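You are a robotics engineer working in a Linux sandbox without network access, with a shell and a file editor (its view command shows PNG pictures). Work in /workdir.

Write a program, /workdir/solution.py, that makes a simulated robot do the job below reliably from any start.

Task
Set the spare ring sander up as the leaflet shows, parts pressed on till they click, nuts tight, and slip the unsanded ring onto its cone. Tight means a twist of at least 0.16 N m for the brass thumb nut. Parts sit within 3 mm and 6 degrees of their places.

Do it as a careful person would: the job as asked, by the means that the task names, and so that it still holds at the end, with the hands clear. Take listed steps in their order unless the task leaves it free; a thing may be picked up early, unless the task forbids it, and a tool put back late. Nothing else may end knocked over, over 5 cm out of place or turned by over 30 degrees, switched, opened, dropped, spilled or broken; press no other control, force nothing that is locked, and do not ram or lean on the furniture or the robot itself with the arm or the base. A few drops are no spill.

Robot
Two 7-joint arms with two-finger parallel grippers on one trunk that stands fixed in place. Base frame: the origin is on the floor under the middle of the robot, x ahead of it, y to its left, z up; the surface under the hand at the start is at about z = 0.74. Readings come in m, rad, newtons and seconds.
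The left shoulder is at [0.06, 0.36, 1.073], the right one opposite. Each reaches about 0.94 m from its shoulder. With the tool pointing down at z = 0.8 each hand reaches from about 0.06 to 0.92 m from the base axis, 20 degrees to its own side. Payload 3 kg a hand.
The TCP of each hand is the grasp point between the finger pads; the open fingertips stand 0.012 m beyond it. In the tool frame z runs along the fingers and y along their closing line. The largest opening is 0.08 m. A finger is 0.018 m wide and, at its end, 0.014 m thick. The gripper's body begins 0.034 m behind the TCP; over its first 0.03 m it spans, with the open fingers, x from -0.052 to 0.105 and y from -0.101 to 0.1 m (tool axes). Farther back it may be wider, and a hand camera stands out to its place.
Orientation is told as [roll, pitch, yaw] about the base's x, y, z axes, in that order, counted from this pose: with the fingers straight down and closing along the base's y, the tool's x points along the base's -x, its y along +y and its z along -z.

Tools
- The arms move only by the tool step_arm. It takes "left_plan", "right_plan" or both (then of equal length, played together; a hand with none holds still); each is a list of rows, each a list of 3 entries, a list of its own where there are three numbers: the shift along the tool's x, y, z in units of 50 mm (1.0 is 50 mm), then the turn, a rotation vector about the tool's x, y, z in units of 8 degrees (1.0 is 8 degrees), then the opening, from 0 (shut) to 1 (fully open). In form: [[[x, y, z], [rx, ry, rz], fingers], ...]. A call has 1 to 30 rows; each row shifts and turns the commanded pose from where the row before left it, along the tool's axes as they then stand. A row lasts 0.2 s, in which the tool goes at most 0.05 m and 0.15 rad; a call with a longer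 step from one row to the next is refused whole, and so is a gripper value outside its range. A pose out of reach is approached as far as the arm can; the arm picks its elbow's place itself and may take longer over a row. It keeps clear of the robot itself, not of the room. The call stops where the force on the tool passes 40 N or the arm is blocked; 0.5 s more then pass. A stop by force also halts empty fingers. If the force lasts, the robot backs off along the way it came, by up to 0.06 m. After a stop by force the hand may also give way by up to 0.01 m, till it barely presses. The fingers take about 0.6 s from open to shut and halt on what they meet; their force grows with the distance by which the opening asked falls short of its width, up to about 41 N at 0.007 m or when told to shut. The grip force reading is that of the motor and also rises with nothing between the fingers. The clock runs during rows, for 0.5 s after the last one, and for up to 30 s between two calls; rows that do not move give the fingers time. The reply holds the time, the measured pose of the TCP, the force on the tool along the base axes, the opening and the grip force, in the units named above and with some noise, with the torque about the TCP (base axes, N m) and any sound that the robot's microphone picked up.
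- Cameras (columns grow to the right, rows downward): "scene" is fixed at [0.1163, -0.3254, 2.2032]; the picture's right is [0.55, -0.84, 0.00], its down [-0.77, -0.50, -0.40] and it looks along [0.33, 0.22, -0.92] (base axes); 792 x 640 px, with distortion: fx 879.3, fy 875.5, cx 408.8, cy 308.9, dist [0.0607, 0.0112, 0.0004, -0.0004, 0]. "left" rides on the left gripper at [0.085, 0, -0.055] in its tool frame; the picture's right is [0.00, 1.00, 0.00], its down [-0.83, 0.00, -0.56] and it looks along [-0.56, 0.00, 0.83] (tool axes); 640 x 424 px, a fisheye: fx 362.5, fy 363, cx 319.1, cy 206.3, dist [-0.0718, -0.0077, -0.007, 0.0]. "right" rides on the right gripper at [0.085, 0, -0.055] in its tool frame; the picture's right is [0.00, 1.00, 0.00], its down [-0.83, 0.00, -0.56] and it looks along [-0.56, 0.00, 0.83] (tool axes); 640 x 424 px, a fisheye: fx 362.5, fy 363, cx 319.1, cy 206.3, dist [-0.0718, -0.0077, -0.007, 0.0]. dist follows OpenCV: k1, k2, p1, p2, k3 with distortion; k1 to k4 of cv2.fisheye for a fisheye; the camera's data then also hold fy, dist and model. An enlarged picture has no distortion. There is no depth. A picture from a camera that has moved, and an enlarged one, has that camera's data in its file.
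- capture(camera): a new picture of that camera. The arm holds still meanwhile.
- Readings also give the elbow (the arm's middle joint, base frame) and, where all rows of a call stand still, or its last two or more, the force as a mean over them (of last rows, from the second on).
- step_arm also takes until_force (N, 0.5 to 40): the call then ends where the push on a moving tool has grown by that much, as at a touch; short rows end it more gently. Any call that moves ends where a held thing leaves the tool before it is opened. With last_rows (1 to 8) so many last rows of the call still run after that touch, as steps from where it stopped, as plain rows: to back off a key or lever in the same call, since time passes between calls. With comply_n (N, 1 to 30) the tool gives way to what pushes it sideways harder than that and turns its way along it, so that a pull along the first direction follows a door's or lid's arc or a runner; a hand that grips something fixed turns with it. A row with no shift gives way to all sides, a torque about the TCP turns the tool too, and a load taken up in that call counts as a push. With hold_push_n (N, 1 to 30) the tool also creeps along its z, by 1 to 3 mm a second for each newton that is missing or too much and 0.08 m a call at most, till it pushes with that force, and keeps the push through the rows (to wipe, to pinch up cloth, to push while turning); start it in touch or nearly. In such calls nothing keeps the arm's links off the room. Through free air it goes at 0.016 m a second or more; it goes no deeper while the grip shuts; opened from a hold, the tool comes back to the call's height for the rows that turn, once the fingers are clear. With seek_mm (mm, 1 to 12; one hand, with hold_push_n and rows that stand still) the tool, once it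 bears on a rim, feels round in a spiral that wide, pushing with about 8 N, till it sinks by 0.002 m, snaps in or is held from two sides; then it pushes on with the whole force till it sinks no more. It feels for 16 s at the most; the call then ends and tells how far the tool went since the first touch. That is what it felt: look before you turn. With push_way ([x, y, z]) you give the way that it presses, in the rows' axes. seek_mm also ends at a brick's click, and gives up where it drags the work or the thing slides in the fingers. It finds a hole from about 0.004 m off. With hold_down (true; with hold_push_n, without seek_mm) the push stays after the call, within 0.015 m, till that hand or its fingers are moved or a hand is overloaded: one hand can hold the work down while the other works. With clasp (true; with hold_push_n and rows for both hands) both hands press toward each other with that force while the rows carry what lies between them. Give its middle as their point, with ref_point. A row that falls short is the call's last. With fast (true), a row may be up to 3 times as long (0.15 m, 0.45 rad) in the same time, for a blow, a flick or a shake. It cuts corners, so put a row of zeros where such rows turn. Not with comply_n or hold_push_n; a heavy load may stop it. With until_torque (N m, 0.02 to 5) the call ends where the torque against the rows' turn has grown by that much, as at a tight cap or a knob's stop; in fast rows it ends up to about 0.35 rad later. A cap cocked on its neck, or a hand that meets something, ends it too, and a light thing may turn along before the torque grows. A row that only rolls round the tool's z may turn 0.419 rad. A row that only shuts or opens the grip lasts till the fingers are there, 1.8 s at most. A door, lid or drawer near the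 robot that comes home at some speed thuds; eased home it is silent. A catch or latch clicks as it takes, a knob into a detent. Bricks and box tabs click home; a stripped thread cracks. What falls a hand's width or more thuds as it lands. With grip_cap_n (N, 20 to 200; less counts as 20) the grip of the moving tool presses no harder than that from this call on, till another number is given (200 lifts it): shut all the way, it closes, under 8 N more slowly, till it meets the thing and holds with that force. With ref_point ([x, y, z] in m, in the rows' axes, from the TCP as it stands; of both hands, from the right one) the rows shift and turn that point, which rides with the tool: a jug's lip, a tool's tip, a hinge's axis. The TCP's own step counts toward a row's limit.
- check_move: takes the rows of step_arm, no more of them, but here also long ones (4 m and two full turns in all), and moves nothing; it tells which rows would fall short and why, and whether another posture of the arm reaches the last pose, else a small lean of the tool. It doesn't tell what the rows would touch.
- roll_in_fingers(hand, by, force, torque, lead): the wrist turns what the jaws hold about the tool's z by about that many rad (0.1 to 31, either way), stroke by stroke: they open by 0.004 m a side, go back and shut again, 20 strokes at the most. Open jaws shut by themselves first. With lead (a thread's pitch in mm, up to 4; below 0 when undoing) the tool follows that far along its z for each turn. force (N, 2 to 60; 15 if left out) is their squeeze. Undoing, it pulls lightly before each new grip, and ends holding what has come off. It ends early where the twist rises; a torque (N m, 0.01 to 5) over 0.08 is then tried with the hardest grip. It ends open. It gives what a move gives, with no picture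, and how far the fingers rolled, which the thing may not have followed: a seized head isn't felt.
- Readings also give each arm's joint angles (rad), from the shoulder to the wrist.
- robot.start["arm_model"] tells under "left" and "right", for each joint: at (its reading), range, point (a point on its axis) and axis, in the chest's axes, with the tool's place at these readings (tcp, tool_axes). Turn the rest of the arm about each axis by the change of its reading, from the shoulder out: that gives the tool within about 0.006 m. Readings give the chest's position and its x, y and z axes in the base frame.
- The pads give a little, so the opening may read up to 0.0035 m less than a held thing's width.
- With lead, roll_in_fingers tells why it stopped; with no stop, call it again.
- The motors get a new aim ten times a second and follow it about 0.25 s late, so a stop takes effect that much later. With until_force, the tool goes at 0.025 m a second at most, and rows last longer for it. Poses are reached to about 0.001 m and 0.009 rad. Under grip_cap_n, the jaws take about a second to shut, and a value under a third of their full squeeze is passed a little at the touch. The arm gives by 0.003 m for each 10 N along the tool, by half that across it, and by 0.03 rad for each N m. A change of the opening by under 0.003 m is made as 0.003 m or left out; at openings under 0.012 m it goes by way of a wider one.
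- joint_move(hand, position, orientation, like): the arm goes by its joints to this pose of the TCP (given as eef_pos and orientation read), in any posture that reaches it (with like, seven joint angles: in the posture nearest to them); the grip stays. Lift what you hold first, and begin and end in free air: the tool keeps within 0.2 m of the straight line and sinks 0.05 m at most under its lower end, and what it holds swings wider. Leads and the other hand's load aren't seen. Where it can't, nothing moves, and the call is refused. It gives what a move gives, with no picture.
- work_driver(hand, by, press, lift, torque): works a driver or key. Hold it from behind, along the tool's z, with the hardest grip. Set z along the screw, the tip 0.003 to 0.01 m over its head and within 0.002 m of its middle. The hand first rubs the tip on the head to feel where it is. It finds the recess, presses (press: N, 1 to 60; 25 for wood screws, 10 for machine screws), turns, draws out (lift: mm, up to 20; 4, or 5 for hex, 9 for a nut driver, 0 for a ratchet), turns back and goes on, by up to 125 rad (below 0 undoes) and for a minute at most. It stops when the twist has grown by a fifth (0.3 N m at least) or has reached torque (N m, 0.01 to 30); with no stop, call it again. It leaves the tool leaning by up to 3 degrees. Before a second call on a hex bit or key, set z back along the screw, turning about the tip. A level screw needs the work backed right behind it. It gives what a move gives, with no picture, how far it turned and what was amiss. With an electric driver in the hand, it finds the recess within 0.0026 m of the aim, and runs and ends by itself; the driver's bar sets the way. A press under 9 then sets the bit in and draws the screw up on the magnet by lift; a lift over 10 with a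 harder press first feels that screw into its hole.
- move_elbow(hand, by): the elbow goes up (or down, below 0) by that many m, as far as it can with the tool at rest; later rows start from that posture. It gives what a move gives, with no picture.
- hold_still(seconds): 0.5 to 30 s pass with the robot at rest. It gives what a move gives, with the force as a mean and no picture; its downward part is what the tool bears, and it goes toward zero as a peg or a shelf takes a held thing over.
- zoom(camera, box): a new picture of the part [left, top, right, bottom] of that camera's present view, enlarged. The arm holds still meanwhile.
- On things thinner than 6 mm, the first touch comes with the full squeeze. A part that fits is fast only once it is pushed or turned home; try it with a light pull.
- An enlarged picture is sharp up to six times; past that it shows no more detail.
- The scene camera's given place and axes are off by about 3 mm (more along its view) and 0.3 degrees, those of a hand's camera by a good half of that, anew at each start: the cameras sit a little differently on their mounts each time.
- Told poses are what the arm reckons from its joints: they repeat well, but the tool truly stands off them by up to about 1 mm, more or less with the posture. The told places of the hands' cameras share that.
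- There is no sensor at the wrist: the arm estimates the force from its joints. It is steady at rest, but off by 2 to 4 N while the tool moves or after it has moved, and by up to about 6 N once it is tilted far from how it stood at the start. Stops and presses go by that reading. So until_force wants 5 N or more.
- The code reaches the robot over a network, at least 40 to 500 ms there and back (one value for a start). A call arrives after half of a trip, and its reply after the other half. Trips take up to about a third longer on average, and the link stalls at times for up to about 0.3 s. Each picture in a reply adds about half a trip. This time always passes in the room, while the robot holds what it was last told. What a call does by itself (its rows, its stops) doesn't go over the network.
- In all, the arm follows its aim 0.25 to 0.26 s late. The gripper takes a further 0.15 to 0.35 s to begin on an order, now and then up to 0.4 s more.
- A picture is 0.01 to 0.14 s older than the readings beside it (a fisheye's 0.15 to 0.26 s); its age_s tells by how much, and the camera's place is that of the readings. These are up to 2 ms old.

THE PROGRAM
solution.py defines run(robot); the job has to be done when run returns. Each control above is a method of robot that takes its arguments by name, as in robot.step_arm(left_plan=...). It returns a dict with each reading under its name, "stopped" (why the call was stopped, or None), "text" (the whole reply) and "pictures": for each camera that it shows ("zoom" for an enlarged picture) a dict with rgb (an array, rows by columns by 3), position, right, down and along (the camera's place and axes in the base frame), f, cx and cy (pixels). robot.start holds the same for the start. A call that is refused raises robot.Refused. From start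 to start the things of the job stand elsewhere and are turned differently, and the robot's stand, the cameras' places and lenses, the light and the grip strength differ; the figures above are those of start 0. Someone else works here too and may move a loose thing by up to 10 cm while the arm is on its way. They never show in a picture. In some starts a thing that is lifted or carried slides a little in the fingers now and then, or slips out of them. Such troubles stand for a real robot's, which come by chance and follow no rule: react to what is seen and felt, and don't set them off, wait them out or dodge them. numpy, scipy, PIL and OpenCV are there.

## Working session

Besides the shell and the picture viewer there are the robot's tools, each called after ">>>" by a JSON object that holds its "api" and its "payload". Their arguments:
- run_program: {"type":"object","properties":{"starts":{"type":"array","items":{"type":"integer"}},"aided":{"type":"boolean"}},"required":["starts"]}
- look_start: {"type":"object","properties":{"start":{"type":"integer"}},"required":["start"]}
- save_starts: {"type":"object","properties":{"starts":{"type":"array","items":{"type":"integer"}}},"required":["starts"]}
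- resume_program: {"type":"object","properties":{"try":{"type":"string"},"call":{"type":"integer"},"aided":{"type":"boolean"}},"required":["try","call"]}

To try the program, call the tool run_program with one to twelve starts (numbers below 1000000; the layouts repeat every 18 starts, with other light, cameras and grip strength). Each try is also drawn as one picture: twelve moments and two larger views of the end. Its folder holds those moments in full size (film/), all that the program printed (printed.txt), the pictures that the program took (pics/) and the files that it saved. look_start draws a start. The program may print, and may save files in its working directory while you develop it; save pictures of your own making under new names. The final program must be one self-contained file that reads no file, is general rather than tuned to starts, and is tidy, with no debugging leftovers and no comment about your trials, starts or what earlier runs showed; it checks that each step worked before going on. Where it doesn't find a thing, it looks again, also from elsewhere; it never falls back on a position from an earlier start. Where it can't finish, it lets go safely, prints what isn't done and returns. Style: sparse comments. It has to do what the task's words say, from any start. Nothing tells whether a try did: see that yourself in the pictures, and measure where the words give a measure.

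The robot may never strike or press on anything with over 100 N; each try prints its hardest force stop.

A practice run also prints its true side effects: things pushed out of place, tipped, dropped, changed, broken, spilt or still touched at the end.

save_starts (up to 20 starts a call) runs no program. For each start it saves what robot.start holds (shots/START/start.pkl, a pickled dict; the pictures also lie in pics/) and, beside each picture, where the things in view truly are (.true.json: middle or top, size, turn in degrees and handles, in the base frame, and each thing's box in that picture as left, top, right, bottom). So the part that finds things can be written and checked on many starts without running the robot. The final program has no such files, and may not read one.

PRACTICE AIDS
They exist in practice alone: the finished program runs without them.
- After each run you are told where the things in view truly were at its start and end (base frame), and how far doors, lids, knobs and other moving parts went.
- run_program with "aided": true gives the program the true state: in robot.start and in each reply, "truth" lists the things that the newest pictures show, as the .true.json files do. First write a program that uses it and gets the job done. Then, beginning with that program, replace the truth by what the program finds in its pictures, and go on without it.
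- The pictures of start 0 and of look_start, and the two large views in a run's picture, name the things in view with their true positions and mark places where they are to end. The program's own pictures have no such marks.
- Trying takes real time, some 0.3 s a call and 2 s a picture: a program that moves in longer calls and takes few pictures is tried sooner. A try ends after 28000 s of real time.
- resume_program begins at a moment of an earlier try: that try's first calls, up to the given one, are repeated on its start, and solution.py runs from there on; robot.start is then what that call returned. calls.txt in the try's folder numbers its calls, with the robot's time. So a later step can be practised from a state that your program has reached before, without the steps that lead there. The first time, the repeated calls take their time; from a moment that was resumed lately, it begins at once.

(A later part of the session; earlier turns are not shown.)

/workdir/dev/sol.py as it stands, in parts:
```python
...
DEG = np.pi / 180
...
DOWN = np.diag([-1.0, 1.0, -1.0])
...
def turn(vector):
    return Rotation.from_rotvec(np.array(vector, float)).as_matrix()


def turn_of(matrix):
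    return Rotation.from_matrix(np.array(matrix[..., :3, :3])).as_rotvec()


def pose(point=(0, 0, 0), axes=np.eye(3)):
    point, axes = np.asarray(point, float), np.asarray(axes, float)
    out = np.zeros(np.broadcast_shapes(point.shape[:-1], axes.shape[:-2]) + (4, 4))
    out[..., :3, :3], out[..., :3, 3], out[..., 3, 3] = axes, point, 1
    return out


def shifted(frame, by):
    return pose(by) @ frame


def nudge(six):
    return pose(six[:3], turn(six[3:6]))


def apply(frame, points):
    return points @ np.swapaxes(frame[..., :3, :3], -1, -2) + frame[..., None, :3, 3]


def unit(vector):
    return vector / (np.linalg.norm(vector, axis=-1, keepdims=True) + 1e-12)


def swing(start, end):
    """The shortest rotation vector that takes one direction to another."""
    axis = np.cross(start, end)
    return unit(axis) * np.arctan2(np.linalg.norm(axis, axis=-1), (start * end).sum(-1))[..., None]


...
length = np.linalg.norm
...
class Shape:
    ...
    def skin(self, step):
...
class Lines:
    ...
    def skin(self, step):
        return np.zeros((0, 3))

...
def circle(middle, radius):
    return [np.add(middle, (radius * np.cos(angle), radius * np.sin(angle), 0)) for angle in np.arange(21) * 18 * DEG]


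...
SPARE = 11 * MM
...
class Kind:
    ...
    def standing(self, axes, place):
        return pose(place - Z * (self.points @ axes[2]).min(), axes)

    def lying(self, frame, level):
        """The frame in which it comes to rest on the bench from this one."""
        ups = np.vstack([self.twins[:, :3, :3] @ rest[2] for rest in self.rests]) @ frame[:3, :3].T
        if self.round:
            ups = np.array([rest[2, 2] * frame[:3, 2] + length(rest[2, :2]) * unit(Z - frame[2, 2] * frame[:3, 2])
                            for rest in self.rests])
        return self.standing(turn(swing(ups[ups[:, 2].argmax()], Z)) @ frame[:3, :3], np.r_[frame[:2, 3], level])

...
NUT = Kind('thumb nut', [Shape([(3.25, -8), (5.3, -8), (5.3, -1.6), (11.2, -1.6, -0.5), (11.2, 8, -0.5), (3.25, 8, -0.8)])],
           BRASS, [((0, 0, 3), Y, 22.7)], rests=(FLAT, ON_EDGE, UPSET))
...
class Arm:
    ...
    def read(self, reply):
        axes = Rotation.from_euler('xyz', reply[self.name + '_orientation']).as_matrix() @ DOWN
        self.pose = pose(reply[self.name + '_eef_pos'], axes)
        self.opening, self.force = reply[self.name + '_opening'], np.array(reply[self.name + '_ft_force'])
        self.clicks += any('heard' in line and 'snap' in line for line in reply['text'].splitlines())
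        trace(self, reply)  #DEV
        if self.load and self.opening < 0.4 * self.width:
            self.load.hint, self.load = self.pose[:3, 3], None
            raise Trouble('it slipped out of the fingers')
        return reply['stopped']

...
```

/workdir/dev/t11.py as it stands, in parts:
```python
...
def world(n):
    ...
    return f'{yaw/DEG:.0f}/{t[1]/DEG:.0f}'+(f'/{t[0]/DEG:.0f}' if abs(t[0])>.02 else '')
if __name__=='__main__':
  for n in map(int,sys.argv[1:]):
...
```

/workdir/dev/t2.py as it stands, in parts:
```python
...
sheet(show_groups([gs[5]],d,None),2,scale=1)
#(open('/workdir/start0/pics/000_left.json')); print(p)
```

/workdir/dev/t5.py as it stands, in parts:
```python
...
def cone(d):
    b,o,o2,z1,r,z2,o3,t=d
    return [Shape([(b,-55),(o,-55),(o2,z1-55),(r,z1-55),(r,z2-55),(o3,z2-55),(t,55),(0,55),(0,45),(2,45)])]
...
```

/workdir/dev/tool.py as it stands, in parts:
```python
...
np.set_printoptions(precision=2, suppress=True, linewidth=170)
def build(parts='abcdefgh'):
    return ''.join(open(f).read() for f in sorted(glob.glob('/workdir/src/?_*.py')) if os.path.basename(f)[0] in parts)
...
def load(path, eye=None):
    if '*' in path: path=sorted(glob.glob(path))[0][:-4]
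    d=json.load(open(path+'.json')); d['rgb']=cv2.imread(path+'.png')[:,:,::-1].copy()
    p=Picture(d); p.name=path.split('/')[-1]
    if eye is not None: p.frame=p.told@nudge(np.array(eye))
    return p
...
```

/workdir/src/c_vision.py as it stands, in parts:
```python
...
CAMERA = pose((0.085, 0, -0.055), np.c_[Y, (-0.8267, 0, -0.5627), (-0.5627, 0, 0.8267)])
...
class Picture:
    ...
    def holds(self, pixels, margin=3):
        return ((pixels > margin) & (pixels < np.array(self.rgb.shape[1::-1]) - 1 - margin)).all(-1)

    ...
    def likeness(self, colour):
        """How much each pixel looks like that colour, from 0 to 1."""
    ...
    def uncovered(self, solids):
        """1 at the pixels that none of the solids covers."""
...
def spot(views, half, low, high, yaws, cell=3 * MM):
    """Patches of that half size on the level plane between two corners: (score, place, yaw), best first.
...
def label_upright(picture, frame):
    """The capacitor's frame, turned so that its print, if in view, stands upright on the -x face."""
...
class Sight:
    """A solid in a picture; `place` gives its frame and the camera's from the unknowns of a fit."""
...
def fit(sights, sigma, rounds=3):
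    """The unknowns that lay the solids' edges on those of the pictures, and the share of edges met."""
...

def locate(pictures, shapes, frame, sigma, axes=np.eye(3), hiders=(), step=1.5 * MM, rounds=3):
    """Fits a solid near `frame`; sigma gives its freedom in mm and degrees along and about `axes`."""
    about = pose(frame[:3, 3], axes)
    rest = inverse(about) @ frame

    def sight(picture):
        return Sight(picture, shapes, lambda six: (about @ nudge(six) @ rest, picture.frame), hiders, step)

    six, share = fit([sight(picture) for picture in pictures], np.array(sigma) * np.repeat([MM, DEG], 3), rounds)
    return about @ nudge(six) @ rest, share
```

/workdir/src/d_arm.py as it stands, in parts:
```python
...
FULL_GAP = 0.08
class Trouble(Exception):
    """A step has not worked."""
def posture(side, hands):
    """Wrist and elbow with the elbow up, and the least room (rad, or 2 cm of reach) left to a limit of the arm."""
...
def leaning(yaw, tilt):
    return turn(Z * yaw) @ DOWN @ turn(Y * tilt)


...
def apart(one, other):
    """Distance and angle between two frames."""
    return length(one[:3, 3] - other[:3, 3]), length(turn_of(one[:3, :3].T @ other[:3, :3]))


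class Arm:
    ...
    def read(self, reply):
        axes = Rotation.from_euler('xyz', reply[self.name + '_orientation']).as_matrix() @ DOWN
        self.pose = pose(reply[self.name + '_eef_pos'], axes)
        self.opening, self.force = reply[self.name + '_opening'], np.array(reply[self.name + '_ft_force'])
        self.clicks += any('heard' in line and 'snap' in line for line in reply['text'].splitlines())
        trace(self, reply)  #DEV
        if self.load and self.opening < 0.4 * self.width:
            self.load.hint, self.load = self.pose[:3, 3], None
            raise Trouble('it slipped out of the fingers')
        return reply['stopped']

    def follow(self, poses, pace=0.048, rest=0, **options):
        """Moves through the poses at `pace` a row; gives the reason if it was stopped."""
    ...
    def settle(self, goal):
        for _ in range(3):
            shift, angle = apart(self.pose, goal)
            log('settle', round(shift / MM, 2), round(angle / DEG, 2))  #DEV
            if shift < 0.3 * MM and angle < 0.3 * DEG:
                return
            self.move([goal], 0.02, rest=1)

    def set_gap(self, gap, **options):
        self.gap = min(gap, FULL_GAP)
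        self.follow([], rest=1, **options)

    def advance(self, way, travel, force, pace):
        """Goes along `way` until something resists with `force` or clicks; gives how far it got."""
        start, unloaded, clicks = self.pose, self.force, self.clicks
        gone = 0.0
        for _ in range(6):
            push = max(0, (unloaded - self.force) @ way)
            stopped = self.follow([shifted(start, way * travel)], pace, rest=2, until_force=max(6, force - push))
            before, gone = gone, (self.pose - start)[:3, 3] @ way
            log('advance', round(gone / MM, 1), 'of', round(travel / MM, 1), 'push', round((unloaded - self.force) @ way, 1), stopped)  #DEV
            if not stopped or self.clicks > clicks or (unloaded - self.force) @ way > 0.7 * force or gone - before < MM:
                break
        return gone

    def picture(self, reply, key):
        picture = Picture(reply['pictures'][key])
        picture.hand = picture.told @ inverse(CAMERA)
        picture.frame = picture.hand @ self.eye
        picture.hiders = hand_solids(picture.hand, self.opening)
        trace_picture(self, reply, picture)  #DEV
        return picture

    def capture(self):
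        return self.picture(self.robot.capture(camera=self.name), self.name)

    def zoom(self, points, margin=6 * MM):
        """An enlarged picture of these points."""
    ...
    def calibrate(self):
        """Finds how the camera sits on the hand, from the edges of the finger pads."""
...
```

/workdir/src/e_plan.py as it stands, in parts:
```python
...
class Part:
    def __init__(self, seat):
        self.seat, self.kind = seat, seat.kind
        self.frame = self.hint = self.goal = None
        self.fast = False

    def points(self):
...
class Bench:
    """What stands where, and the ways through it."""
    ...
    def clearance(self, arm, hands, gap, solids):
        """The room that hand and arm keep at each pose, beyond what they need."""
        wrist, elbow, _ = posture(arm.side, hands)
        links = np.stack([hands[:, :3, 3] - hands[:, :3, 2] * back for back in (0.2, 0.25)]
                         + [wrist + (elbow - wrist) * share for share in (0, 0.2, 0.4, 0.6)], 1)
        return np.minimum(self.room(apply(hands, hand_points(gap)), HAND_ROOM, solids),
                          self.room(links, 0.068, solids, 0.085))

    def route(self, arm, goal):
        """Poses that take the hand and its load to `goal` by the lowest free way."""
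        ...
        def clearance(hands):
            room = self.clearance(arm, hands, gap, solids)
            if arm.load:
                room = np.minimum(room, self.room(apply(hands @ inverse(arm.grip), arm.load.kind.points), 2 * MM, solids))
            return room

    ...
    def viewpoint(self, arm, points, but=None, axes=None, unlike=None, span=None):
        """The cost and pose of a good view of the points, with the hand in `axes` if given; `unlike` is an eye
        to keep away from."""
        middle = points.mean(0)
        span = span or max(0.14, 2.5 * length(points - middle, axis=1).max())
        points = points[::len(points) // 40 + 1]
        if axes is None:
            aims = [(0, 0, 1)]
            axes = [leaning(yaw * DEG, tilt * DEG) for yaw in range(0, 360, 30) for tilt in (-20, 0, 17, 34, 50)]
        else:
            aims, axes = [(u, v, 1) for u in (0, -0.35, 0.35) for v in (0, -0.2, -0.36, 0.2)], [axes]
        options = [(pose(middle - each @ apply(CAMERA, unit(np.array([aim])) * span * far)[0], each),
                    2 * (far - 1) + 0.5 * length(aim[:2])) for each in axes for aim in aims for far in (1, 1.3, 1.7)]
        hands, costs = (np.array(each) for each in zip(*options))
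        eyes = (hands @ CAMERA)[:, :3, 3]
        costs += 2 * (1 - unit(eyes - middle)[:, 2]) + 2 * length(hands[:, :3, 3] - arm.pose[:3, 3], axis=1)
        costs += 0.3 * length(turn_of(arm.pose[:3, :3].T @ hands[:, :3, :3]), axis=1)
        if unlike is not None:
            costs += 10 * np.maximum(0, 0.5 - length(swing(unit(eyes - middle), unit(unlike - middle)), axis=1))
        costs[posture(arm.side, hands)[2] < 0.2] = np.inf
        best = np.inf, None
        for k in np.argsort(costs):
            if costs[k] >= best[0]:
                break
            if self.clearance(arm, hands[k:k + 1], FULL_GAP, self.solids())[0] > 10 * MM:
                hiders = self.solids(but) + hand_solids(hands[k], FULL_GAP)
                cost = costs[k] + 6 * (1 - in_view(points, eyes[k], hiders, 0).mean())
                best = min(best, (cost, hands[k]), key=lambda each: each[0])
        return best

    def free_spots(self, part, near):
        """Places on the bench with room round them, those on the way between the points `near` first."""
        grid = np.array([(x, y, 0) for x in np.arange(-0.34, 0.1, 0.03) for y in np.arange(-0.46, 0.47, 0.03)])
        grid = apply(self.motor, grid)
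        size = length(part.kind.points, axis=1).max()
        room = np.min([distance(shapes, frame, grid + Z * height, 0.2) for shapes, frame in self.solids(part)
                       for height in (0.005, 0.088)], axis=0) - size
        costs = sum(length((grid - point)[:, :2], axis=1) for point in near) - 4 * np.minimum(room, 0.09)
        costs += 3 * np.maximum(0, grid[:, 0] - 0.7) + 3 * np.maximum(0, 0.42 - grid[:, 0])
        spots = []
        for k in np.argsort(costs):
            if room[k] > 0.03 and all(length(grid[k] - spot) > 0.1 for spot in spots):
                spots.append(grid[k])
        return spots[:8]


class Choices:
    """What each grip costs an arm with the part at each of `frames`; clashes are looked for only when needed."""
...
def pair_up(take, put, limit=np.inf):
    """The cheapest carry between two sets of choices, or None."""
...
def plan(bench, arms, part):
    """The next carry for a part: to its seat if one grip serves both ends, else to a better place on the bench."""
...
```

```bash
cd /workdir; python3 - <<'E'
s=open('src/c_vision.py').read()
old=s[s.index("def locate("):]
new='''def locate(pictures, shapes, frame, sigma, about=None, hiders=(), step=1.5 * MM):
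    """Fits a solid near `frame`; sigma gives its freedom in mm and degrees along and round the axes of `about`."""
    about = pose(frame[:3, 3]) if about is None else about
    rest = inverse(about) @ frame

    def sight(picture):
        return Sight(picture, shapes, lambda six: (about @ nudge(six) @ rest, picture.frame), hiders, step)

    six, share = fit([sight(picture) for picture in pictures], np.array(sigma) * np.repeat([MM, DEG], 3))
    audit(pictures, shapes, about @ nudge(six) @ rest, six, share, sigma)  #DEV
    return about @ nudge(six) @ rest, share
'''
s=s.replace(old,new)
open('src/c_vision.py','w').write(s)

s=open('src/d_arm.py').read()
old=s[s.index("    def advance("):s.index("    def picture(")]
new='''    def approach(self, goal, force, pace=1.5 * MM):
        """Goes toward `goal` until something resists with `force` or clicks; gives the distance left."""
        way, unloaded, clicks, left = unit((goal - self.pose)[:3, 3]), self.force, self.clicks, np.inf
        for _ in range(6):
            push = max(0, (unloaded - self.force) @ way)
            stopped = self.follow([goal], pace, rest=2, until_force=max(6, force - push))
            before, left = left, (goal - self.pose)[:3, 3] @ way
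            log('approach left', left / MM, 'push', (unloaded - self.force) @ way, 'of', force, 'F', self.force - unloaded, bool(stopped))  #DEV
            if not stopped or self.clicks > clicks or (unloaded - self.force) @ way > 0.7 * force or before - left < MM:
                break
        return left

    def feel(self, way):
        """Feels round for the opening while pushing along `way`."""
        self.follow([], rest=3, hold_push_n=10, seek_mm=3, push_way=(way @ self.pose[:3, :3]).tolist())

'''
s=s.replace(old,new)
s=s.replace('''        self.clicks += any(''','''        self.clicks += any(''')
open('src/d_arm.py','w').write(s)

s=open('src/e_plan.py').read()
s=s.replace("""        self.frame = self.hint = self.goal = None
        self.fast = False
""","""        self.frame = self.hint = None
        self.placed = self.fast = self.done = False
""")
s=s.replace("""        costs[posture(arm.side, hands)[2] < 0.2] = np.inf
""","""        costs[(posture(arm.side, hands)[2] < 0.2) | (hands[:, 2, 3] < self.level + 0.07)] = np.inf
""")
s=s.replace('''    def free_spots(self, part, near):''','''    def stance(self, arms, hands, gap, part, stroke):
        """The first arm and pose from which the hand can come in along `stroke` and touch the part alone."""
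        for hand, arm in itertools.product(hands, arms):
            ends = shifted(hand, np.array([0 * stroke, -stroke]))
            if posture(arm.side, ends)[2].min() > 0.3 and self.clearance(arm, ends, gap, self.solids(part)).min() > 0:
                return arm, ends
        raise Trouble('the hand cannot get at it')

    def free_spots(self, part, near):''')
open('src/e_plan.py','w').write(s)
E
cat > src/f_job.py <<'E'


# ---------------------------------------------------------------- the job

# Places to look at more closely, in the motor's frame.
STATIONS = [(0.1, 0.15), (0.1, 0.4), (-0.1, 0.4), (-0.3, 0.25), (-0.3, -0.05), (-0.3, -0.35), (-0.05, -0.5),
            (-0.05, -0.22), (0.16, -0.05), (-0.08, 0.15)]
SEEN = 0.4


class Job:
    def __init__(self, robot):
        self.robot, self.bench = robot, Bench()
        self.arms = [Arm(robot, 'right'), Arm(robot, 'left')]  # the one at work comes first
        self.overview, self.sites = [], []

    def park(self, arm):
        arm.move(self.bench.route(arm, pose((0.33, 0.56 * arm.side, 1.12), DOWN)))

    def go(self, arm, goal):
        if arm is not self.arms[0]:
            self.park(self.arms[0])
            self.arms.reverse()
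        arm.move(self.bench.route(arm, goal), rest=1)

    def view(self, points, arms=None, **options):
        """Brings a camera to where it sees the points well; gives its arm."""
        views = [(*self.bench.viewpoint(arm, points, **options), arm) for arm in arms or self.arms]
        _, hand, arm = min(views, key=lambda each: each[0] + (each[2] is not self.arms[0]))
        if hand is None:
            raise Trouble('there is no place to see it from')
        arm.gap = FULL_GAP
        self.go(arm, hand)
        return arm

    # ------------------------------------------------------------ finding

    def survey(self):
        bench, (right, left) = self.bench, self.arms
        for x in (0.58, 0.5, 0.66):
            for arm, y in ((left, 0.36), (left, 0), (right, -0.36)):
                self.go(arm, pose((x, y, 1.22), leaning(0, 25 * DEG)) @ pose(-CAMERA[:3, 3]))
                if arm.eye is CAMERA:
                    arm.calibrate()
                self.overview.append(arm.capture())
            if self.find_motor():
                break
        else:
            raise Trouble('the sander was not found')
        for part in bench.parts:
            if part.seat.pocket is not None:
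                part.frame = bench.motor @ part.seat.pocket
        self.find_leaflet()
        arm = self.arms[0] if bench.motor[1, 3] < 0.03 else left
        bench.motor = self.site(arm, TOP, None)
        for part in bench.parts:
            if part.seat.pocket is not None:
                part.frame = bench.motor @ part.seat.pocket
        for part in sorted(bench.parts, key=lambda each: each.kind is not PAN):
            if part.frame is None:
                self.find(part)
        self.overview = []

    def find_motor(self):
        views = [(picture, picture.likeness(GREEN), picture.uncovered([])) for picture in self.overview]
        places = spot(views, np.array((0.065, 0.085)), (0.45, -0.5, 0.85), (0.95, 0.5, 0.85), [0], 5 * MM)
        for (_, place, _), yaw in itertools.product(places[:2], (0, 10, -10, 22, -22, 35, -35)):
            frame = pose((*place[:2], self.bench.level), turn(Z * yaw * DEG))
            frame, _ = locate(self.overview, MOTOR, frame, (15, 15, 1, 0, 0, 4), step=4 * MM)
            frame, share = locate(self.overview, MOTOR, frame, (4, 4, 1, 0, 0, 1.5), step=3 * MM)
            if share > 0.45:
                self.bench.motor, self.bench.leaflets = frame, []
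                return True
        return False

    def find_leaflet(self):
        bench = self.bench
        solids, middle = bench.solids(fixed=MOTOR), bench.motor[:3, 3]
        views = [(picture, picture.likeness(WHITE), picture.uncovered(solids)) for picture in self.overview]
        for _, place, yaw in spot(views, np.array((0.012, 0.21)), middle + (0.03, -0.7, 0), middle + (0.2, 0.2, 0),
                                  np.arange(-12, 13, 3) * DEG)[:1]:
            frame = pose(place - 12 * MM * X, turn(Z * yaw))
            for sigma in ((6, 40, 0, 0, 0, 2), (3, 8, 0, 0, 0, 1)):
                frame, _ = locate(self.overview, LEAFLET_RIM, frame, sigma, hiders=solids, step=8 * MM)
            bench.leaflets.append(frame)

    def site(self, arm, shapes, axes):
        """The motor's frame as this arm finds it from those shapes, with its hand turned much as in `axes`."""
        bench = self.bench
        for known, known_axes, frame in self.sites:
            if known == (arm, shapes) and length(turn_of(known_axes.T @ axes)) < 35 * DEG:
                return frame
        points = apply(bench.motor, skin([shape for shape in shapes if shape is not HUBS], 6 * MM))
        rest = [shape for shape in MOTOR if shape not in shapes]
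        pictures, eye = [], None
        for _ in range(2):
            try:
                self.view(points, [arm], axes=axes, unlike=eye)
            except Trouble:
                self.view(points, [arm], unlike=eye)
            pictures.append(arm.zoom(points, 12 * MM))
            eye = pictures[-1].frame[:3, 3]
        frame, share = locate(pictures, shapes, bench.motor, (2.5, 2.5, 1.5, 0, 0, 0.3),
                              hiders=bench.solids(fixed=rest), step=MM)
        frame = frame if share > SEEN else bench.motor
        if axes is not None:
            self.sites.append(((arm, shapes), axes, frame))
        return frame

    def candidates(self, part, pictures, low, high):
        """Frames in which the part may lie between two corners, as (score, frame), best first."""
        kind, level = part.kind, self.bench.level
        solids = self.bench.solids(part, MOTOR)
        views = [(picture, picture.likeness(kind.colour), picture.uncovered(solids)) for picture in pictures]
        found = []
        for rest in kind.rests:
            points = apply(kind.standing(rest, 0 * Z), kind.points)
            height = level + 0.7 * points[:, 2].max()
            found += [(score, kind.standing(turn(Z * yaw) @ rest, np.r_[place[:2], level])) for score, place, yaw in spot(
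                views, np.abs(points[:, :2]).max(0), (*low[:2], height), (*high[:2], height), np.arange(0, 180, 15) * DEG)]
        return sorted(found, key=lambda each: -each[0])

    def identify(self, part, place, within):
        """Looks closely for the part round a place; gives whether it is there."""
        kind, bench = part.kind, self.bench
        size = length(kind.points, axis=1).max()
        around = np.r_[place[:2], bench.level + 0.015] + np.vstack(circle((0, 0, 0), max(size, within / 2)))
        arm = self.view(around, but=part, span=max(0.2, 2 * within + size))
        found = self.candidates(part, [arm.capture()], place - within, place + within)
        log('local', [(score, frame[:2, 3] / MM) for score, frame in found[:3]])  #DEV
        if not found:
            return False
        starts = [frame for _, frame in found if apart(frame, found[0][1])[0] < 0.015 + size / 2]
        if kind in (TAPER, CONE):
            starts += [pose(frame[:3, 3], turn(Z * np.pi) @ frame[:3, :3]) for frame in starts]
        picture = arm.zoom(apply(starts[0], kind.points), 15 * MM)
        fits = [locate([picture], kind.shapes, frame, (2 + size / MM / 8,) * 2 + (0.7, 0, 0, 8), hiders=bench.solids(part))
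                for frame in starts]
        frame, share = max(fits, key=lambda each: each[1])
        if share > SEEN + 0.1:
            part.frame = label_upright(picture, frame) if kind is CAPACITOR else frame
        return part.frame is not None

    def find(self, part):
        motor, hint, tried = self.bench.motor, part.hint, []
        log('== find', part.kind.name)  #DEV
        part.hint = None
        if hint is not None and self.identify(part, hint, 0.13):
            return
        for station in [None, *STATIONS]:
            if station:
                points = apply(motor, np.vstack(circle((*station, 0.01), 0.06)))
                self.overview.append(self.view(points, but=part, span=0.3).capture())
            found = self.candidates(part, self.overview, motor[:3, 3] - (0.42, 0.62, 0), motor[:3, 3] + (0.26, 0.53, 0))
            log('spots', station, [(score, frame[:2, 3] / MM) for score, frame in found[:3]])  #DEV
            for score, frame in found:
                if score > 0.3 and all(length(frame[:2, 3] - place) > 0.04 for place in tried):
                    tried.append(frame[:2, 3])
                    if self.identify(part, frame[:3, 3], 0.04):
                        return
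        raise Trouble('it was not found')

    def lose(self, part, why):
        part.hint, part.frame, part.placed = part.frame[:3, 3], None, False
        raise Trouble(why)

    # ------------------------------------------------------------ handling

    def take(self, part, move):
        """Grips and lifts the part; gives False if it lies too differently for this move."""
        arm, kind = move.arm, part.kind
        arm.gap = move.width + SPARE
        self.go(arm, move.source[-1])
        picture = arm.zoom(part.points(), 10 * MM)
        frame, share = locate([picture], kind.shapes, part.frame, (3, 3, 0.7, 0, 0, 3), hiders=self.bench.solids(part))
        if share < SEEN:
            self.lose(part, 'it is not where it was')
        frame = label_upright(picture, frame) if kind is CAPACITOR else frame
        shift, angle = apart(frame, part.frame)
        grip, above, hover = frame @ inverse(part.frame) @ move.source
        part.frame = frame
        if shift > 5 * MM or angle > 6 * DEG:
            return False
        arm.move([above], 0.03, rest=1)
        trouble = 'the fingers met something' if arm.approach(grip, 10, 3 * MM) > 1.5 * MM else None
        if not trouble:
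            arm.settle(grip)
            arm.set_gap(0, grip_cap_n=kind.squeeze)
            log('gripped', arm.opening / MM, 'for', move.width / MM)  #DEV
            if -3.5 * MM < arm.opening - move.width < 1.5 * MM:
                arm.load, arm.width, arm.grip, part.frame = part, move.width, move.grip, None
            else:
                trouble = 'the fingers did not close on it'
                arm.set_gap(move.width + SPARE)
        arm.move([above, hover], 0.02)
        if trouble:
            raise Trouble(trouble)
        return True

    def check_grip(self, arm):
        """Measures how the load sits in the fingers."""
        kind, frame = arm.load.kind, arm.pose @ inverse(arm.grip)
        picture = arm.zoom(apply(frame, kind.points))
        for wide in (1, 3):
            found, share = locate([picture], kind.shapes, frame, (2 * wide, 0.2, 2 * wide, 1, 3 * wide, 1),
                                  picture.hand @ pose(Z * 6 * MM), self.bench.solids(), MM)
            if share > SEEN:
                arm.grip = inverse(found) @ picture.hand
                return True
        return False

    def let_go(self, arm, move):
        part, arm.load = arm.load, None
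        part.frame = arm.pose @ inverse(arm.grip)
        arm.set_gap(arm.width + SPARE)
        arm.move(shifted(arm.pose, (move.target[1:] - move.target[0])[:, :3, 3]), 0.02, rest=1)

    def set_down(self, arm, move):
        part = arm.load
        self.go(arm, move.target[-1])
        self.check_grip(arm)
        arm.move([shifted(move.frame @ arm.grip, Z * 10 * MM)], 0.03, rest=1)
        arm.approach(shifted(move.frame @ arm.grip, -Z * 0.7 * MM), 6)
        self.let_go(arm, move)
        part.frame = part.kind.lying(part.frame, self.bench.level)

    def put_away(self, arm):
        """Lays down whatever the hand holds."""
        part, bench = arm.load, self.bench
        for place, rest in itertools.product(bench.free_spots(part, [arm.pose[:3, 3]]), part.kind.rests):
            frames, costs = part.kind.set_down(rest, place)
            put = Choices(bench, arm, part, frames, extra=costs, held=True)
            move = pair_up(put, put)
            if move:
                return self.set_down(arm, move)
        raise Trouble('there is no place to lay it down')

    def insert(self, arm, move, site):
        part, seat, clicks = arm.load, arm.load.seat, arm.clicks
        frame, way = site @ inverse(self.bench.motor) @ move.frame, site[:3, :3] @ seat.way
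        ready = way * (seat.depth + 14 * MM)

        def short():
            return (arm.pose - frame @ arm.grip)[:3, 3] @ way

        self.go(arm, shifted(frame @ arm.grip, ready + site[:3, :3] @ seat.aside))
        for _ in range(3):
            if not self.check_grip(arm):
                raise Trouble('it is not seen in the fingers')
            home = frame @ arm.grip
            arm.move([shifted(home, ready)], 0.02)
            arm.settle(shifted(home, way * (seat.depth + 5 * MM)))
            arm.approach(shifted(home, -way * 1.5 * MM), 8)
            if short() > 3.5 * MM:
                arm.feel(-way)
                log('felt', short() / MM, (arm.pose - home)[:3, 3] / MM)  #DEV
            if self.check_grip(arm) and short() < 3.5 * MM:
                break
            arm.move([shifted(arm.pose, ready - way * short())], 4 * MM, rest=1)
        else:
            raise Trouble('it does not go on')
        log('in', short() / MM, 'clicks', arm.clicks - clicks)  #DEV
        if seat.clicks and arm.clicks == clicks:
            arm.approach(shifted(arm.pose, -way * (short() + 4 * MM)), min(18, part.kind.squeeze / 2), 0.8 * MM)
        part.placed, part.fast = True, arm.clicks > clicks
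        self.let_go(arm, move)

    def carry(self, part):
        move = plan(self.bench, self.arms, part)
        arm = move.arm
        log('== carry', part.kind.name, arm.name, describe(move.source[0]), '>', describe(move.target[0]), move.seated, move.cost)  #DEV
        site = move.seated and self.site(arm, part.seat.site, move.target[0, :3, :3])
        if self.take(part, move):
            self.insert(arm, move, site) if move.seated else self.set_down(arm, move)

    # ------------------------------------------------------------ making fast

    def proud(self, part):
        """How far the part stands out of its seat."""
        arm, seat = self.arms[0], part.seat
        for look in range(3):
            if look:
                arm = self.view(part.points(), but=part, unlike=(arm.pose @ CAMERA)[:3, 3])
            frame, share = locate([arm.zoom(part.points())], part.kind.shapes, part.frame, (0.7, 0.7, 2.5, 1, 1, 1),
                                  part.frame, self.bench.solids(part), MM)
            if share > SEEN:
                part.frame = frame
                return (inverse(self.bench.motor) @ frame - seat.frame)[:3, 3] @ seat.way
        return self.lose(part, 'it is not on its seat')

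    def press(self, part):
        """Presses on the part's back with the fingers until it clicks or, if it has no click, stops."""
        seat, bench = part.seat, self.bench
        way, gap = bench.motor[:3, :3] @ seat.way, seat.fork * MM
        back = part.frame[:3, 3] + way * part.kind.points[:, 2].max()
        corners = np.array([(x, 7 * MM * (part.kind in (TAPER, CONE)), z) for x in (-9 * MM, 9 * MM) for z in (-2 * MM, 12 * MM)])
        hands = []
        for lean in sorted(itertools.product((0, 7, -7, 15, -15, 28, -28), repeat=2), key=length):
            for yaw in range(0, 360, 90):
                axes = bench.motor[:3, :3] @ turn(np.r_[lean, 0] * DEG) @ leaning(yaw * DEG, 0)
                ahead = corners @ axes.T @ -way
                if abs(axes[:, 1] @ way) < 0.08:
                    hands.append(pose(back - axes @ corners[ahead > ahead.max() - MM].mean(0), axes))
        arm, (touch, ready) = bench.stance(self.arms, hands, gap, part, -way * 12 * MM)
        log('== press', arm.name, describe(touch))  #DEV
        arm.gap, clicks = gap, arm.clicks
        self.go(arm, ready)
        arm.settle(shifted(touch, way * 4 * MM))
        for force in (20, 30, 38) if seat.clicks else (8,):
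            arm.approach(shifted(touch, -way * (4 + 0.35 * force) * MM), force, 0.8 * MM)
            if arm.clicks > clicks:
                part.fast = True
                break
            arm.follow([shifted(touch, way * 2 * MM)], 4 * MM, rest=2)
        arm.move([ready, shifted(ready, Z * 0.04)], 0.01, rest=1)

    def tighten(self, part):
        """Runs the nut down its stud until it is tight."""
        bench = self.bench
        middle = np.r_[part.frame[:2, 3], bench.level + 222 * MM]
        for lean, arm in itertools.product(range(0, 14, 2), self.arms):
            out = unit((middle - (0.06, 0.36 * arm.side, 0)) * (1, 1, 0))
            hand = pose(middle, turn(np.cross(out, Z) * lean * DEG) @ leaning(np.arctan2(out[1], out[0]) - arm.side * 45 * DEG, 0))
            if posture(arm.side, shifted(hand, Z * 0.025))[2] > 0.25:
                break
        else:
            raise Trouble('the hand cannot get at it')
        log('== tighten', arm.name, lean)  #DEV
        arm.gap = 22.7 * MM + SPARE
        self.go(arm, shifted(hand, Z * 0.025))
        for _ in range(5):
            arm.approach(hand, 8, 4 * MM)
            arm.settle(hand)
            stopped = arm.read(self.robot.roll_in_fingers(hand=arm.name, by=16, torque=0.3, lead=1))
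            log('rolled', stopped, (arm.pose - hand)[:3, 3] / MM)  #DEV
            arm.set_gap(22.7 * MM + SPARE)
            if stopped:
                part.fast = 'torque' in stopped
                break
        arm.move([shifted(arm.pose, Z * 0.025)], 0.01, rest=1)
        part.frame[2, 3] = bench.level + 214 * MM

    def secure(self, part):
        """Checks the part on its seat and makes it fast; gives whether it is done."""
        seat, proud = part.seat, self.proud(part)
        log('proud', proud / MM, 'fast', part.fast)  #DEV
        if part.kind is NUT:
            if part.fast and proud < -4 * MM:
                return True
            self.tighten(part)
        elif proud < 2 * MM and (part.fast or not seat.clicks):
            return True
        elif seat.fork is None:
            part.placed = False
        else:
            self.press(part)
        return False

    def mount(self, part):
        for _ in range(12):
            try:
                if self.arms[0].load:
                    self.put_away(self.arms[0])
                if part.frame is None:
                    self.find(part)
                if not part.placed:
                    self.carry(part)
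                if part.placed and self.secure(part):
                    part.done = True
                    return
            except Trouble as trouble:
                log('TROUBLE', part.kind.name, trouble)  #DEV
                if hopeless(trouble): break  #DEV
                print(f'{part.kind.name}: {trouble}')
        if not KEEP_ON:  #DEV
            raise Trouble(f'the {part.kind.name} could not be fitted')

    def finish(self):
        for arm in self.arms:
            if arm.load:
                self.put_away(arm)
            self.park(arm)


def run(robot):
    job = Job(robot)
    try:
        job.survey()
        for part in job.bench.parts:
            if skipped(part): continue  #DEV
            job.mount(part)
    except (Trouble, robot.Refused) as trouble:
        print('Stopped:', trouble)
    try:
        job.finish()
    except (Trouble, robot.Refused) as trouble:
        print('Could not clear the hands:', trouble)
    left = [part.kind.name for part in job.bench.parts if not part.done]
    print('Not done: ' + ', '.join(left) if left else 'The sander is set up and the ring is on its cone.')
E
cat > src/z_dev.py <<'E'


import os, time, traceback  #DEV
KEEP_ON, SKIP, T0, STATE = True, (), time.time(), dict(t=0, truth=[], pic=0)  #DEV
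NAMES = dict(zip((CAPACITOR, COVER, NUT, FLANGE, DRUM, FELT, COLLAR, PAN, TAPER, CONE, CLAMP, RING), ('black capacitor', 'capacitor cover', 'brass thumb nut', 'steel flange', 'emery drum', 'hard felt wheel', 'black locking collar', 'blue dust pan', 'steel taper', 'sandpaper cone', 'brass clamp ring', 'unsanded ring')))  #DEV
def text(x):  #DEV
    if isinstance(x, (list, tuple, np.ndarray)): return '[' + ' '.join(text(e) for e in x) + ']'  #DEV
    return (f'{x:.2f}' if abs(x) < 10 else f'{x:.1f}') if isinstance(x, (float, np.floating)) else str(x)  #DEV
def log(*words, to='log.txt'):  #DEV
    if STATE['t']: open(to, 'a').write(f"{STATE['t']:.0f} " + ' '.join(text(w) for w in words) + '\n')  #DEV
def describe(h):  #DEV
    lean = swing(-Z, h[:3, 2]); yaw = turn_of(turn(-lean) @ h[:3, :3] @ DOWN)[2]; t = h[:3, :3].T @ lean  #DEV
    return f'{yaw/DEG:.0f}/{t[1]/DEG:.0f}' + (f'/{t[0]/DEG:.0f}' if abs(t[0]) > .02 else '')  #DEV
def trace(arm, reply):  #DEV
    STATE['t'], STATE['truth'] = reply['time_s'], reply.get('truth', STATE['truth'])  #DEV
    STATE['pic'] += STATE['t'] > 0  #DEV
    extra = [l for l in reply['text'].splitlines() if not l.startswith(('left_', 'right_', 'chest', 'time_s', 'stops so far', 'truth')) and 'until_force' not in l]  #DEV
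    log(STATE['pic'], arm.name[0], arm.pose[:3, 3] / MM, describe(arm.pose), 'F', arm.force, 'op', arm.opening / MM, 'q', reply[arm.name + '_joint angles'], 'room', posture(arm.side, arm.pose)[2], 'elbow', (posture(arm.side, arm.pose)[1] - reply[arm.name + '_elbow']) / MM, 'W', round(time.time() - T0), extra, to='calls.log')  #DEV
    if any('heard' in l for l in extra): log('HEARD', [l for l in extra if 'heard' in l])  #DEV
    if reply.get('stopped') and 'as much as was asked' not in reply['stopped']: log('STOPPED', reply['stopped'][:150])  #DEV
def trace_picture(arm, reply, picture):  #DEV
    STATE['truth'] = reply.get('truth', []); STATE['pic'] += 1; picture.number = STATE['pic']  #DEV
    log(STATE['pic'], 'picture', to='calls.log')  #DEV
def audit(pictures, shapes, frame, six, share, sigma):  #DEV
    if not STATE['t']: return  #DEV
    kind = next((k for k in NAMES if k.shapes is shapes), None)  #DEV
    name = kind.name if kind else next(k for k, v in globals().items() if v is shapes)  #DEV
    true = [np.array(t['centre']) - frame[:3, 3] for t in STATE['truth'] if kind and t['name'] == NAMES[kind]]  #DEV
    numbers = [p.number for p in pictures]  #DEV
    log('fit', name, numbers, 'share', share, 'moved', six[:3] / MM, six[3:] / DEG, *(('true-est', min(true, key=length) / MM) if true else ('at', frame[:3, 3] / MM, turn_of(frame)[2] / DEG)))  #DEV
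    import json; open('fits.jsonl', 'a').write(json.dumps(dict(name=name, pics=numbers, share=share, sigma=list(map(float, sigma)), frame=frame.tolist(), cams=[p.frame.tolist() for p in pictures], hiders=[[f.tolist() for _, f in p.hiders] for p in pictures], true=(min(true, key=length) + frame[:3, 3]).tolist() if true else None)) + '\n')  #DEV
def hopeless(trouble):  #DEV
    return 'no grip' in str(trouble) or 'not found' in str(trouble)  #DEV
def skipped(part):  #DEV
    return part.kind.name in SKIP  #DEV
E
cat > dev/build.py <<'E'
"""build.py [final] [NAME=value ...] -> solution.py"""
import glob, sys, re
s=''.join(open(f).read() for f in sorted(glob.glob('/workdir/src/?_*.py')))
if 'final' in sys.argv:
    out=[]; lines=s.split('\n')
    for k,l in enumerate(lines):
        if l.endswith('#DEV'): continue
        if k and lines[k-1].endswith(':  #DEV') and lines[k-1].lstrip().startswith('if not KEEP_ON'): l=l[4:]
        out.append(l)
    s='\n'.join(out).rstrip('\n')+'\n'
else:
    s+=''.join(a+'\n' for a in sys.argv[1:] if '=' in a)
compile(s,'solution.py','exec'); open('/workdir/solution.py','w').write(s); print(len(s.split('\n')),'lines')
E
python3 dev/build.py; python3 -m pyflakes solution.py 2>&1 | head
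```

```text
1460 lines
python3.13: No module named pyflakes
```

```bash
cd /workdir/dev; cat > mock.py <<'E'
"""kinematic smoke test: no physics, no pictures"""
from t11 import *
import sol
class Mock:
    class Refused(Exception): pass
    def __init__(s,n):
        s.p={'left':pose((.63,.25,1.08),DOWN),'right':pose((.56,-.24,1.12),DOWN)}; s.op={'left':.08,'right':.08}; s.t=0; s.calls=0; s.pics=0; s.rolls=0
        s.lens=json.load(open('/workdir/start0/pics/000_left.json'))
        s.start=s.reply(); s.start['pictures']={k:s.pic(k) for k in s.p}
    def pic(s,k):
        c=s.p[k]@CAMERA; return dict(s.lens,rgb=np.full((424,640,3),90,np.uint8),position=c[:3,3],right=c[:3,0],down=c[:3,1],along=c[:3,2])
    def reply(s,stopped=None,text=''):
        r=dict(time_s=s.t,stopped=stopped,text=text); s.calls+=1
        for k,p in s.p.items():
            r.update({k+'_eef_pos':p[:3,3].copy(),k+'_orientation':Rotation.from_matrix(p[:3,:3]@DOWN).as_euler('xyz'),k+'_opening':s.op[k],k+'_ft_force':[0.,0,0],k+'_joint angles':[0.]*7,k+'_elbow':np.zeros(3)})
        return r
    def step_arm(s,left_plan=None,right_plan=None,**o):
        k,rows=('left',left_plan) if left_plan else ('right',right_plan); json.dumps([rows,o]); assert 0<len(rows)<=30
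        for d,w,g in rows:
            assert length(d)<=1 and length(w)*8*DEG<=.15 and 0<=g<=1
            s.p[k]=s.p[k]@pose(np.array(d)*.05,turn(np.array(w)*8*DEG)); s.t+=.2
            if g*.08>s.op[k] or not s.held(k): s.op[k]=g*.08 if g or 'grip_cap_n' not in o else s.op[k]-SPARE
        s.t+=.7
        return s.reply(text='heard: snap' if o.get('until_force',0)>=25 else '')
    def held(s,k): return any(a.name==k and a.load for a in s.job.arms)
    def capture(s,camera): s.pics+=1; return dict(pictures={camera:s.pic(camera)})
    def zoom(s,camera,box): s.pics+=1; json.dumps(box); return dict(pictures={'zoom':s.pic(camera)})
    def roll_in_fingers(s,hand,**o): s.rolls+=1; s.t+=55; return s.reply('the twist rose to the torque' if s.rolls%3==0 else None)
def go(n):
    os.chdir('/tmp'); 
    for f in ('log.txt','calls.log'): open(f,'w')
    w=world(n); r=Mock(n); job=r.job=Job(r); t0=time.time()
    def loc(p,sh,f,sig,*a,**k):
        if sh is NUT.shapes and abs(f[2,3]-.954)<1e-4: f=shifted(f,-Z*.002)
        return f,.8
    sol.locate=loc; Arm.calibrate=lambda s:None
    def fm(): job.bench.motor,job.bench.leaflets=w.motor,list(w.leaflets); return True
    job.find_motor=fm
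    job.candidates=lambda part,*a:[(.8,w.parts[job.bench.parts.index(part)].frame)]
    job.survey()
    for p in job.bench.parts: job.mount(p)
    job.finish(); print(n,'done',[int(p.done) for p in job.bench.parts],'sim',round(r.t),'calls',r.calls,'pics',r.pics,'cpu',round(time.time()-t0))
if __name__=='__main__':
    for n in sys.argv[1:]: go(int(n))
E
python3 mock.py 7 && grep -v "settle\|approach" /tmp/log.txt | head -70
```

```text
Traceback (most recent call last):
  File "/workdir/dev/mock.py", line 44, in <module>
    for n in sys.argv[1:]: go(int(n))
                           ~~^^^^^^^^
  File "/workdir/dev/mock.py", line 32, in go
    w=world(n); r=Mock(n); job=r.job=Job(r); t0=time.time()
                                     ~~~^^^
  File "/workdir/dev/sol.py", line 1039, in __init__
    self.arms = [Arm(robot, 'right'), Arm(robot, 'left')]  # the one at work comes first
                 ~~~^^^^^^^^^^^^^^^^
  File "/workdir/dev/sol.py", line 672, in __init__
    self.read(robot.start)
    ~~~~~~~~~^^^^^^^^^^^^^
  File "/workdir/dev/sol.py", line 679, in read
    trace(self, reply)  #DEV
    ^^^^^
NameError: name 'trace' is not defined. Did you forget to import 'trace'?
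```

```bash
cd /workdir/dev; sed -i "s/def build(parts='abcdefgh')/def build(parts='abcdefghz')/" tool.py; python3 mock.py 7 && grep -v "settle\|approach" /tmp/log.txt | head -70
```

```text
7 done [1, 1, 1, 1, 1, 1, 1, 1, 1, 1, 1, 1, 1, 1] sim 922 calls 263 pics 92 cpu 46
24 == find dust pan
24 spots None [[0.80 [651.0 -475.0]]]
32 local [[0.80 [651.0 -475.0]]]
32 == find capacitor
32 spots None [[0.80 [823.0 303.0]]]
39 local [[0.80 [823.0 303.0]]]
39 == find capacitor cover
39 spots None [[0.80 [735.0 466.0]]]
41 local [[0.80 [735.0 466.0]]]
41 == find thumb nut
41 spots None [[0.80 [738.0 311.0]]]
43 local [[0.80 [738.0 311.0]]]
43 == find thumb nut
43 spots None [[0.80 [673.0 182.0]]]
45 local [[0.80 [673.0 182.0]]]
45 == carry capacitor left 116/50 > -120/-30 False 1.92
54 gripped 40.0 for 40.0
70 == carry capacitor left -30/20 > 90/20 True 1.29
90 gripped 26.0 for 26.0
103 in -1.50 clicks 0
107 proud -4.00 fast False
107 == press left 0/0
127 HEARD [heard: snap]
130 proud -4.00 fast True
130 == carry capacitor cover left 40/-0 > -90/-0 True 0.00
144 gripped 46.8 for 46.8
164 in -1.50 clicks 0
166 proud -1.50 fast False
166 == carry thumb nut left 44/-0 > 0/-0 True 0.00
180 gripped 22.7 for 22.7
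190 in -1.50 clicks 0
192 proud -1.50 fast False
192 == tighten left 0
253 rolled None [0.00 0.00 0.00]
310 rolled None [0.00 0.00 0.00]
367 STOPPED the twist rose to the torque
367 rolled the twist rose to the torque [0.00 0.00 0.00]
370 proud -6.00 fast True
370 == carry thumb nut left -28/-0 > 0/-0 True 0.32
378 gripped 22.7 for 22.7
388 in -1.50 clicks 0
390 proud -1.50 fast False
390 == tighten left 0
451 rolled None [0.00 -0.00 0.00]
508 rolled None [0.00 0.00 0.00]
565 STOPPED the twist rose to the torque
565 rolled the twist rose to the torque [0.00 0.00 0.00]
568 proud -6.00 fast True
568 == carry flange left -90/-15 > -90/-15 True 1.14
578 gripped 33.0 for 33.0
596 in -1.50 clicks 0
599 proud -1.50 fast False
599 == carry emery drum left -90/-15 > -90/-15 True 0.21
605 gripped 53.0 for 53.0
622 in -1.50 clicks 0
625 proud -1.50 fast False
625 == carry felt wheel left -90/5 > -90/5 True 0.39
631 gripped 47.0 for 47.0
646 in -1.50 clicks 0
648 proud -1.50 fast False
648 == carry flange left -90/0 > -90/0 True 0.83
655 gripped 33.0 for 33.0
667 in -1.50 clicks 0
670 proud -1.50 fast False
670 == carry locking collar left -90/0 > -90/0 True 0.40
677 gripped 26.0 for 26.0
688 in -1.50 clicks 0
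693 proud -4.00 fast False
693 == press left -90/0
707 HEARD [heard: snap]
```

```bash
cd /workdir; python3 - <<'E'
s=open('src/f_job.py').read()
s=s.replace("""                if hopeless(trouble): break  #DEV
                print(f'{part.kind.name}: {trouble}')
""","""                if hopeless(part, trouble): break  #DEV
                print(f'{part.kind.name}: {trouble}')
            except Exception:  #DEV
                log('CRASH', traceback.format_exc()); print('CRASH')  #DEV
                if hopeless(part, ''): break  #DEV
""")
open('src/f_job.py','w').write(s)
s=open('src/z_dev.py').read()
s=s.replace("""def hopeless(trouble):  #DEV
    return 'no grip' in str(trouble) or 'not found' in str(trouble)  #DEV""","""def hopeless(part, trouble):  #DEV
    part.troubles = getattr(part, 'troubles', 0) + 1  #DEV
    return KEEP_ON and ('no grip' in str(trouble) or 'not found' in str(trouble) or part.troubles >= 3)  #DEV""")
open('src/z_dev.py','w').write(s)
E
python3 dev/build.py "SKIP=[k.name for k in NAMES if k not in (FLANGE,DRUM)]"
```

```text
1465 lines
```

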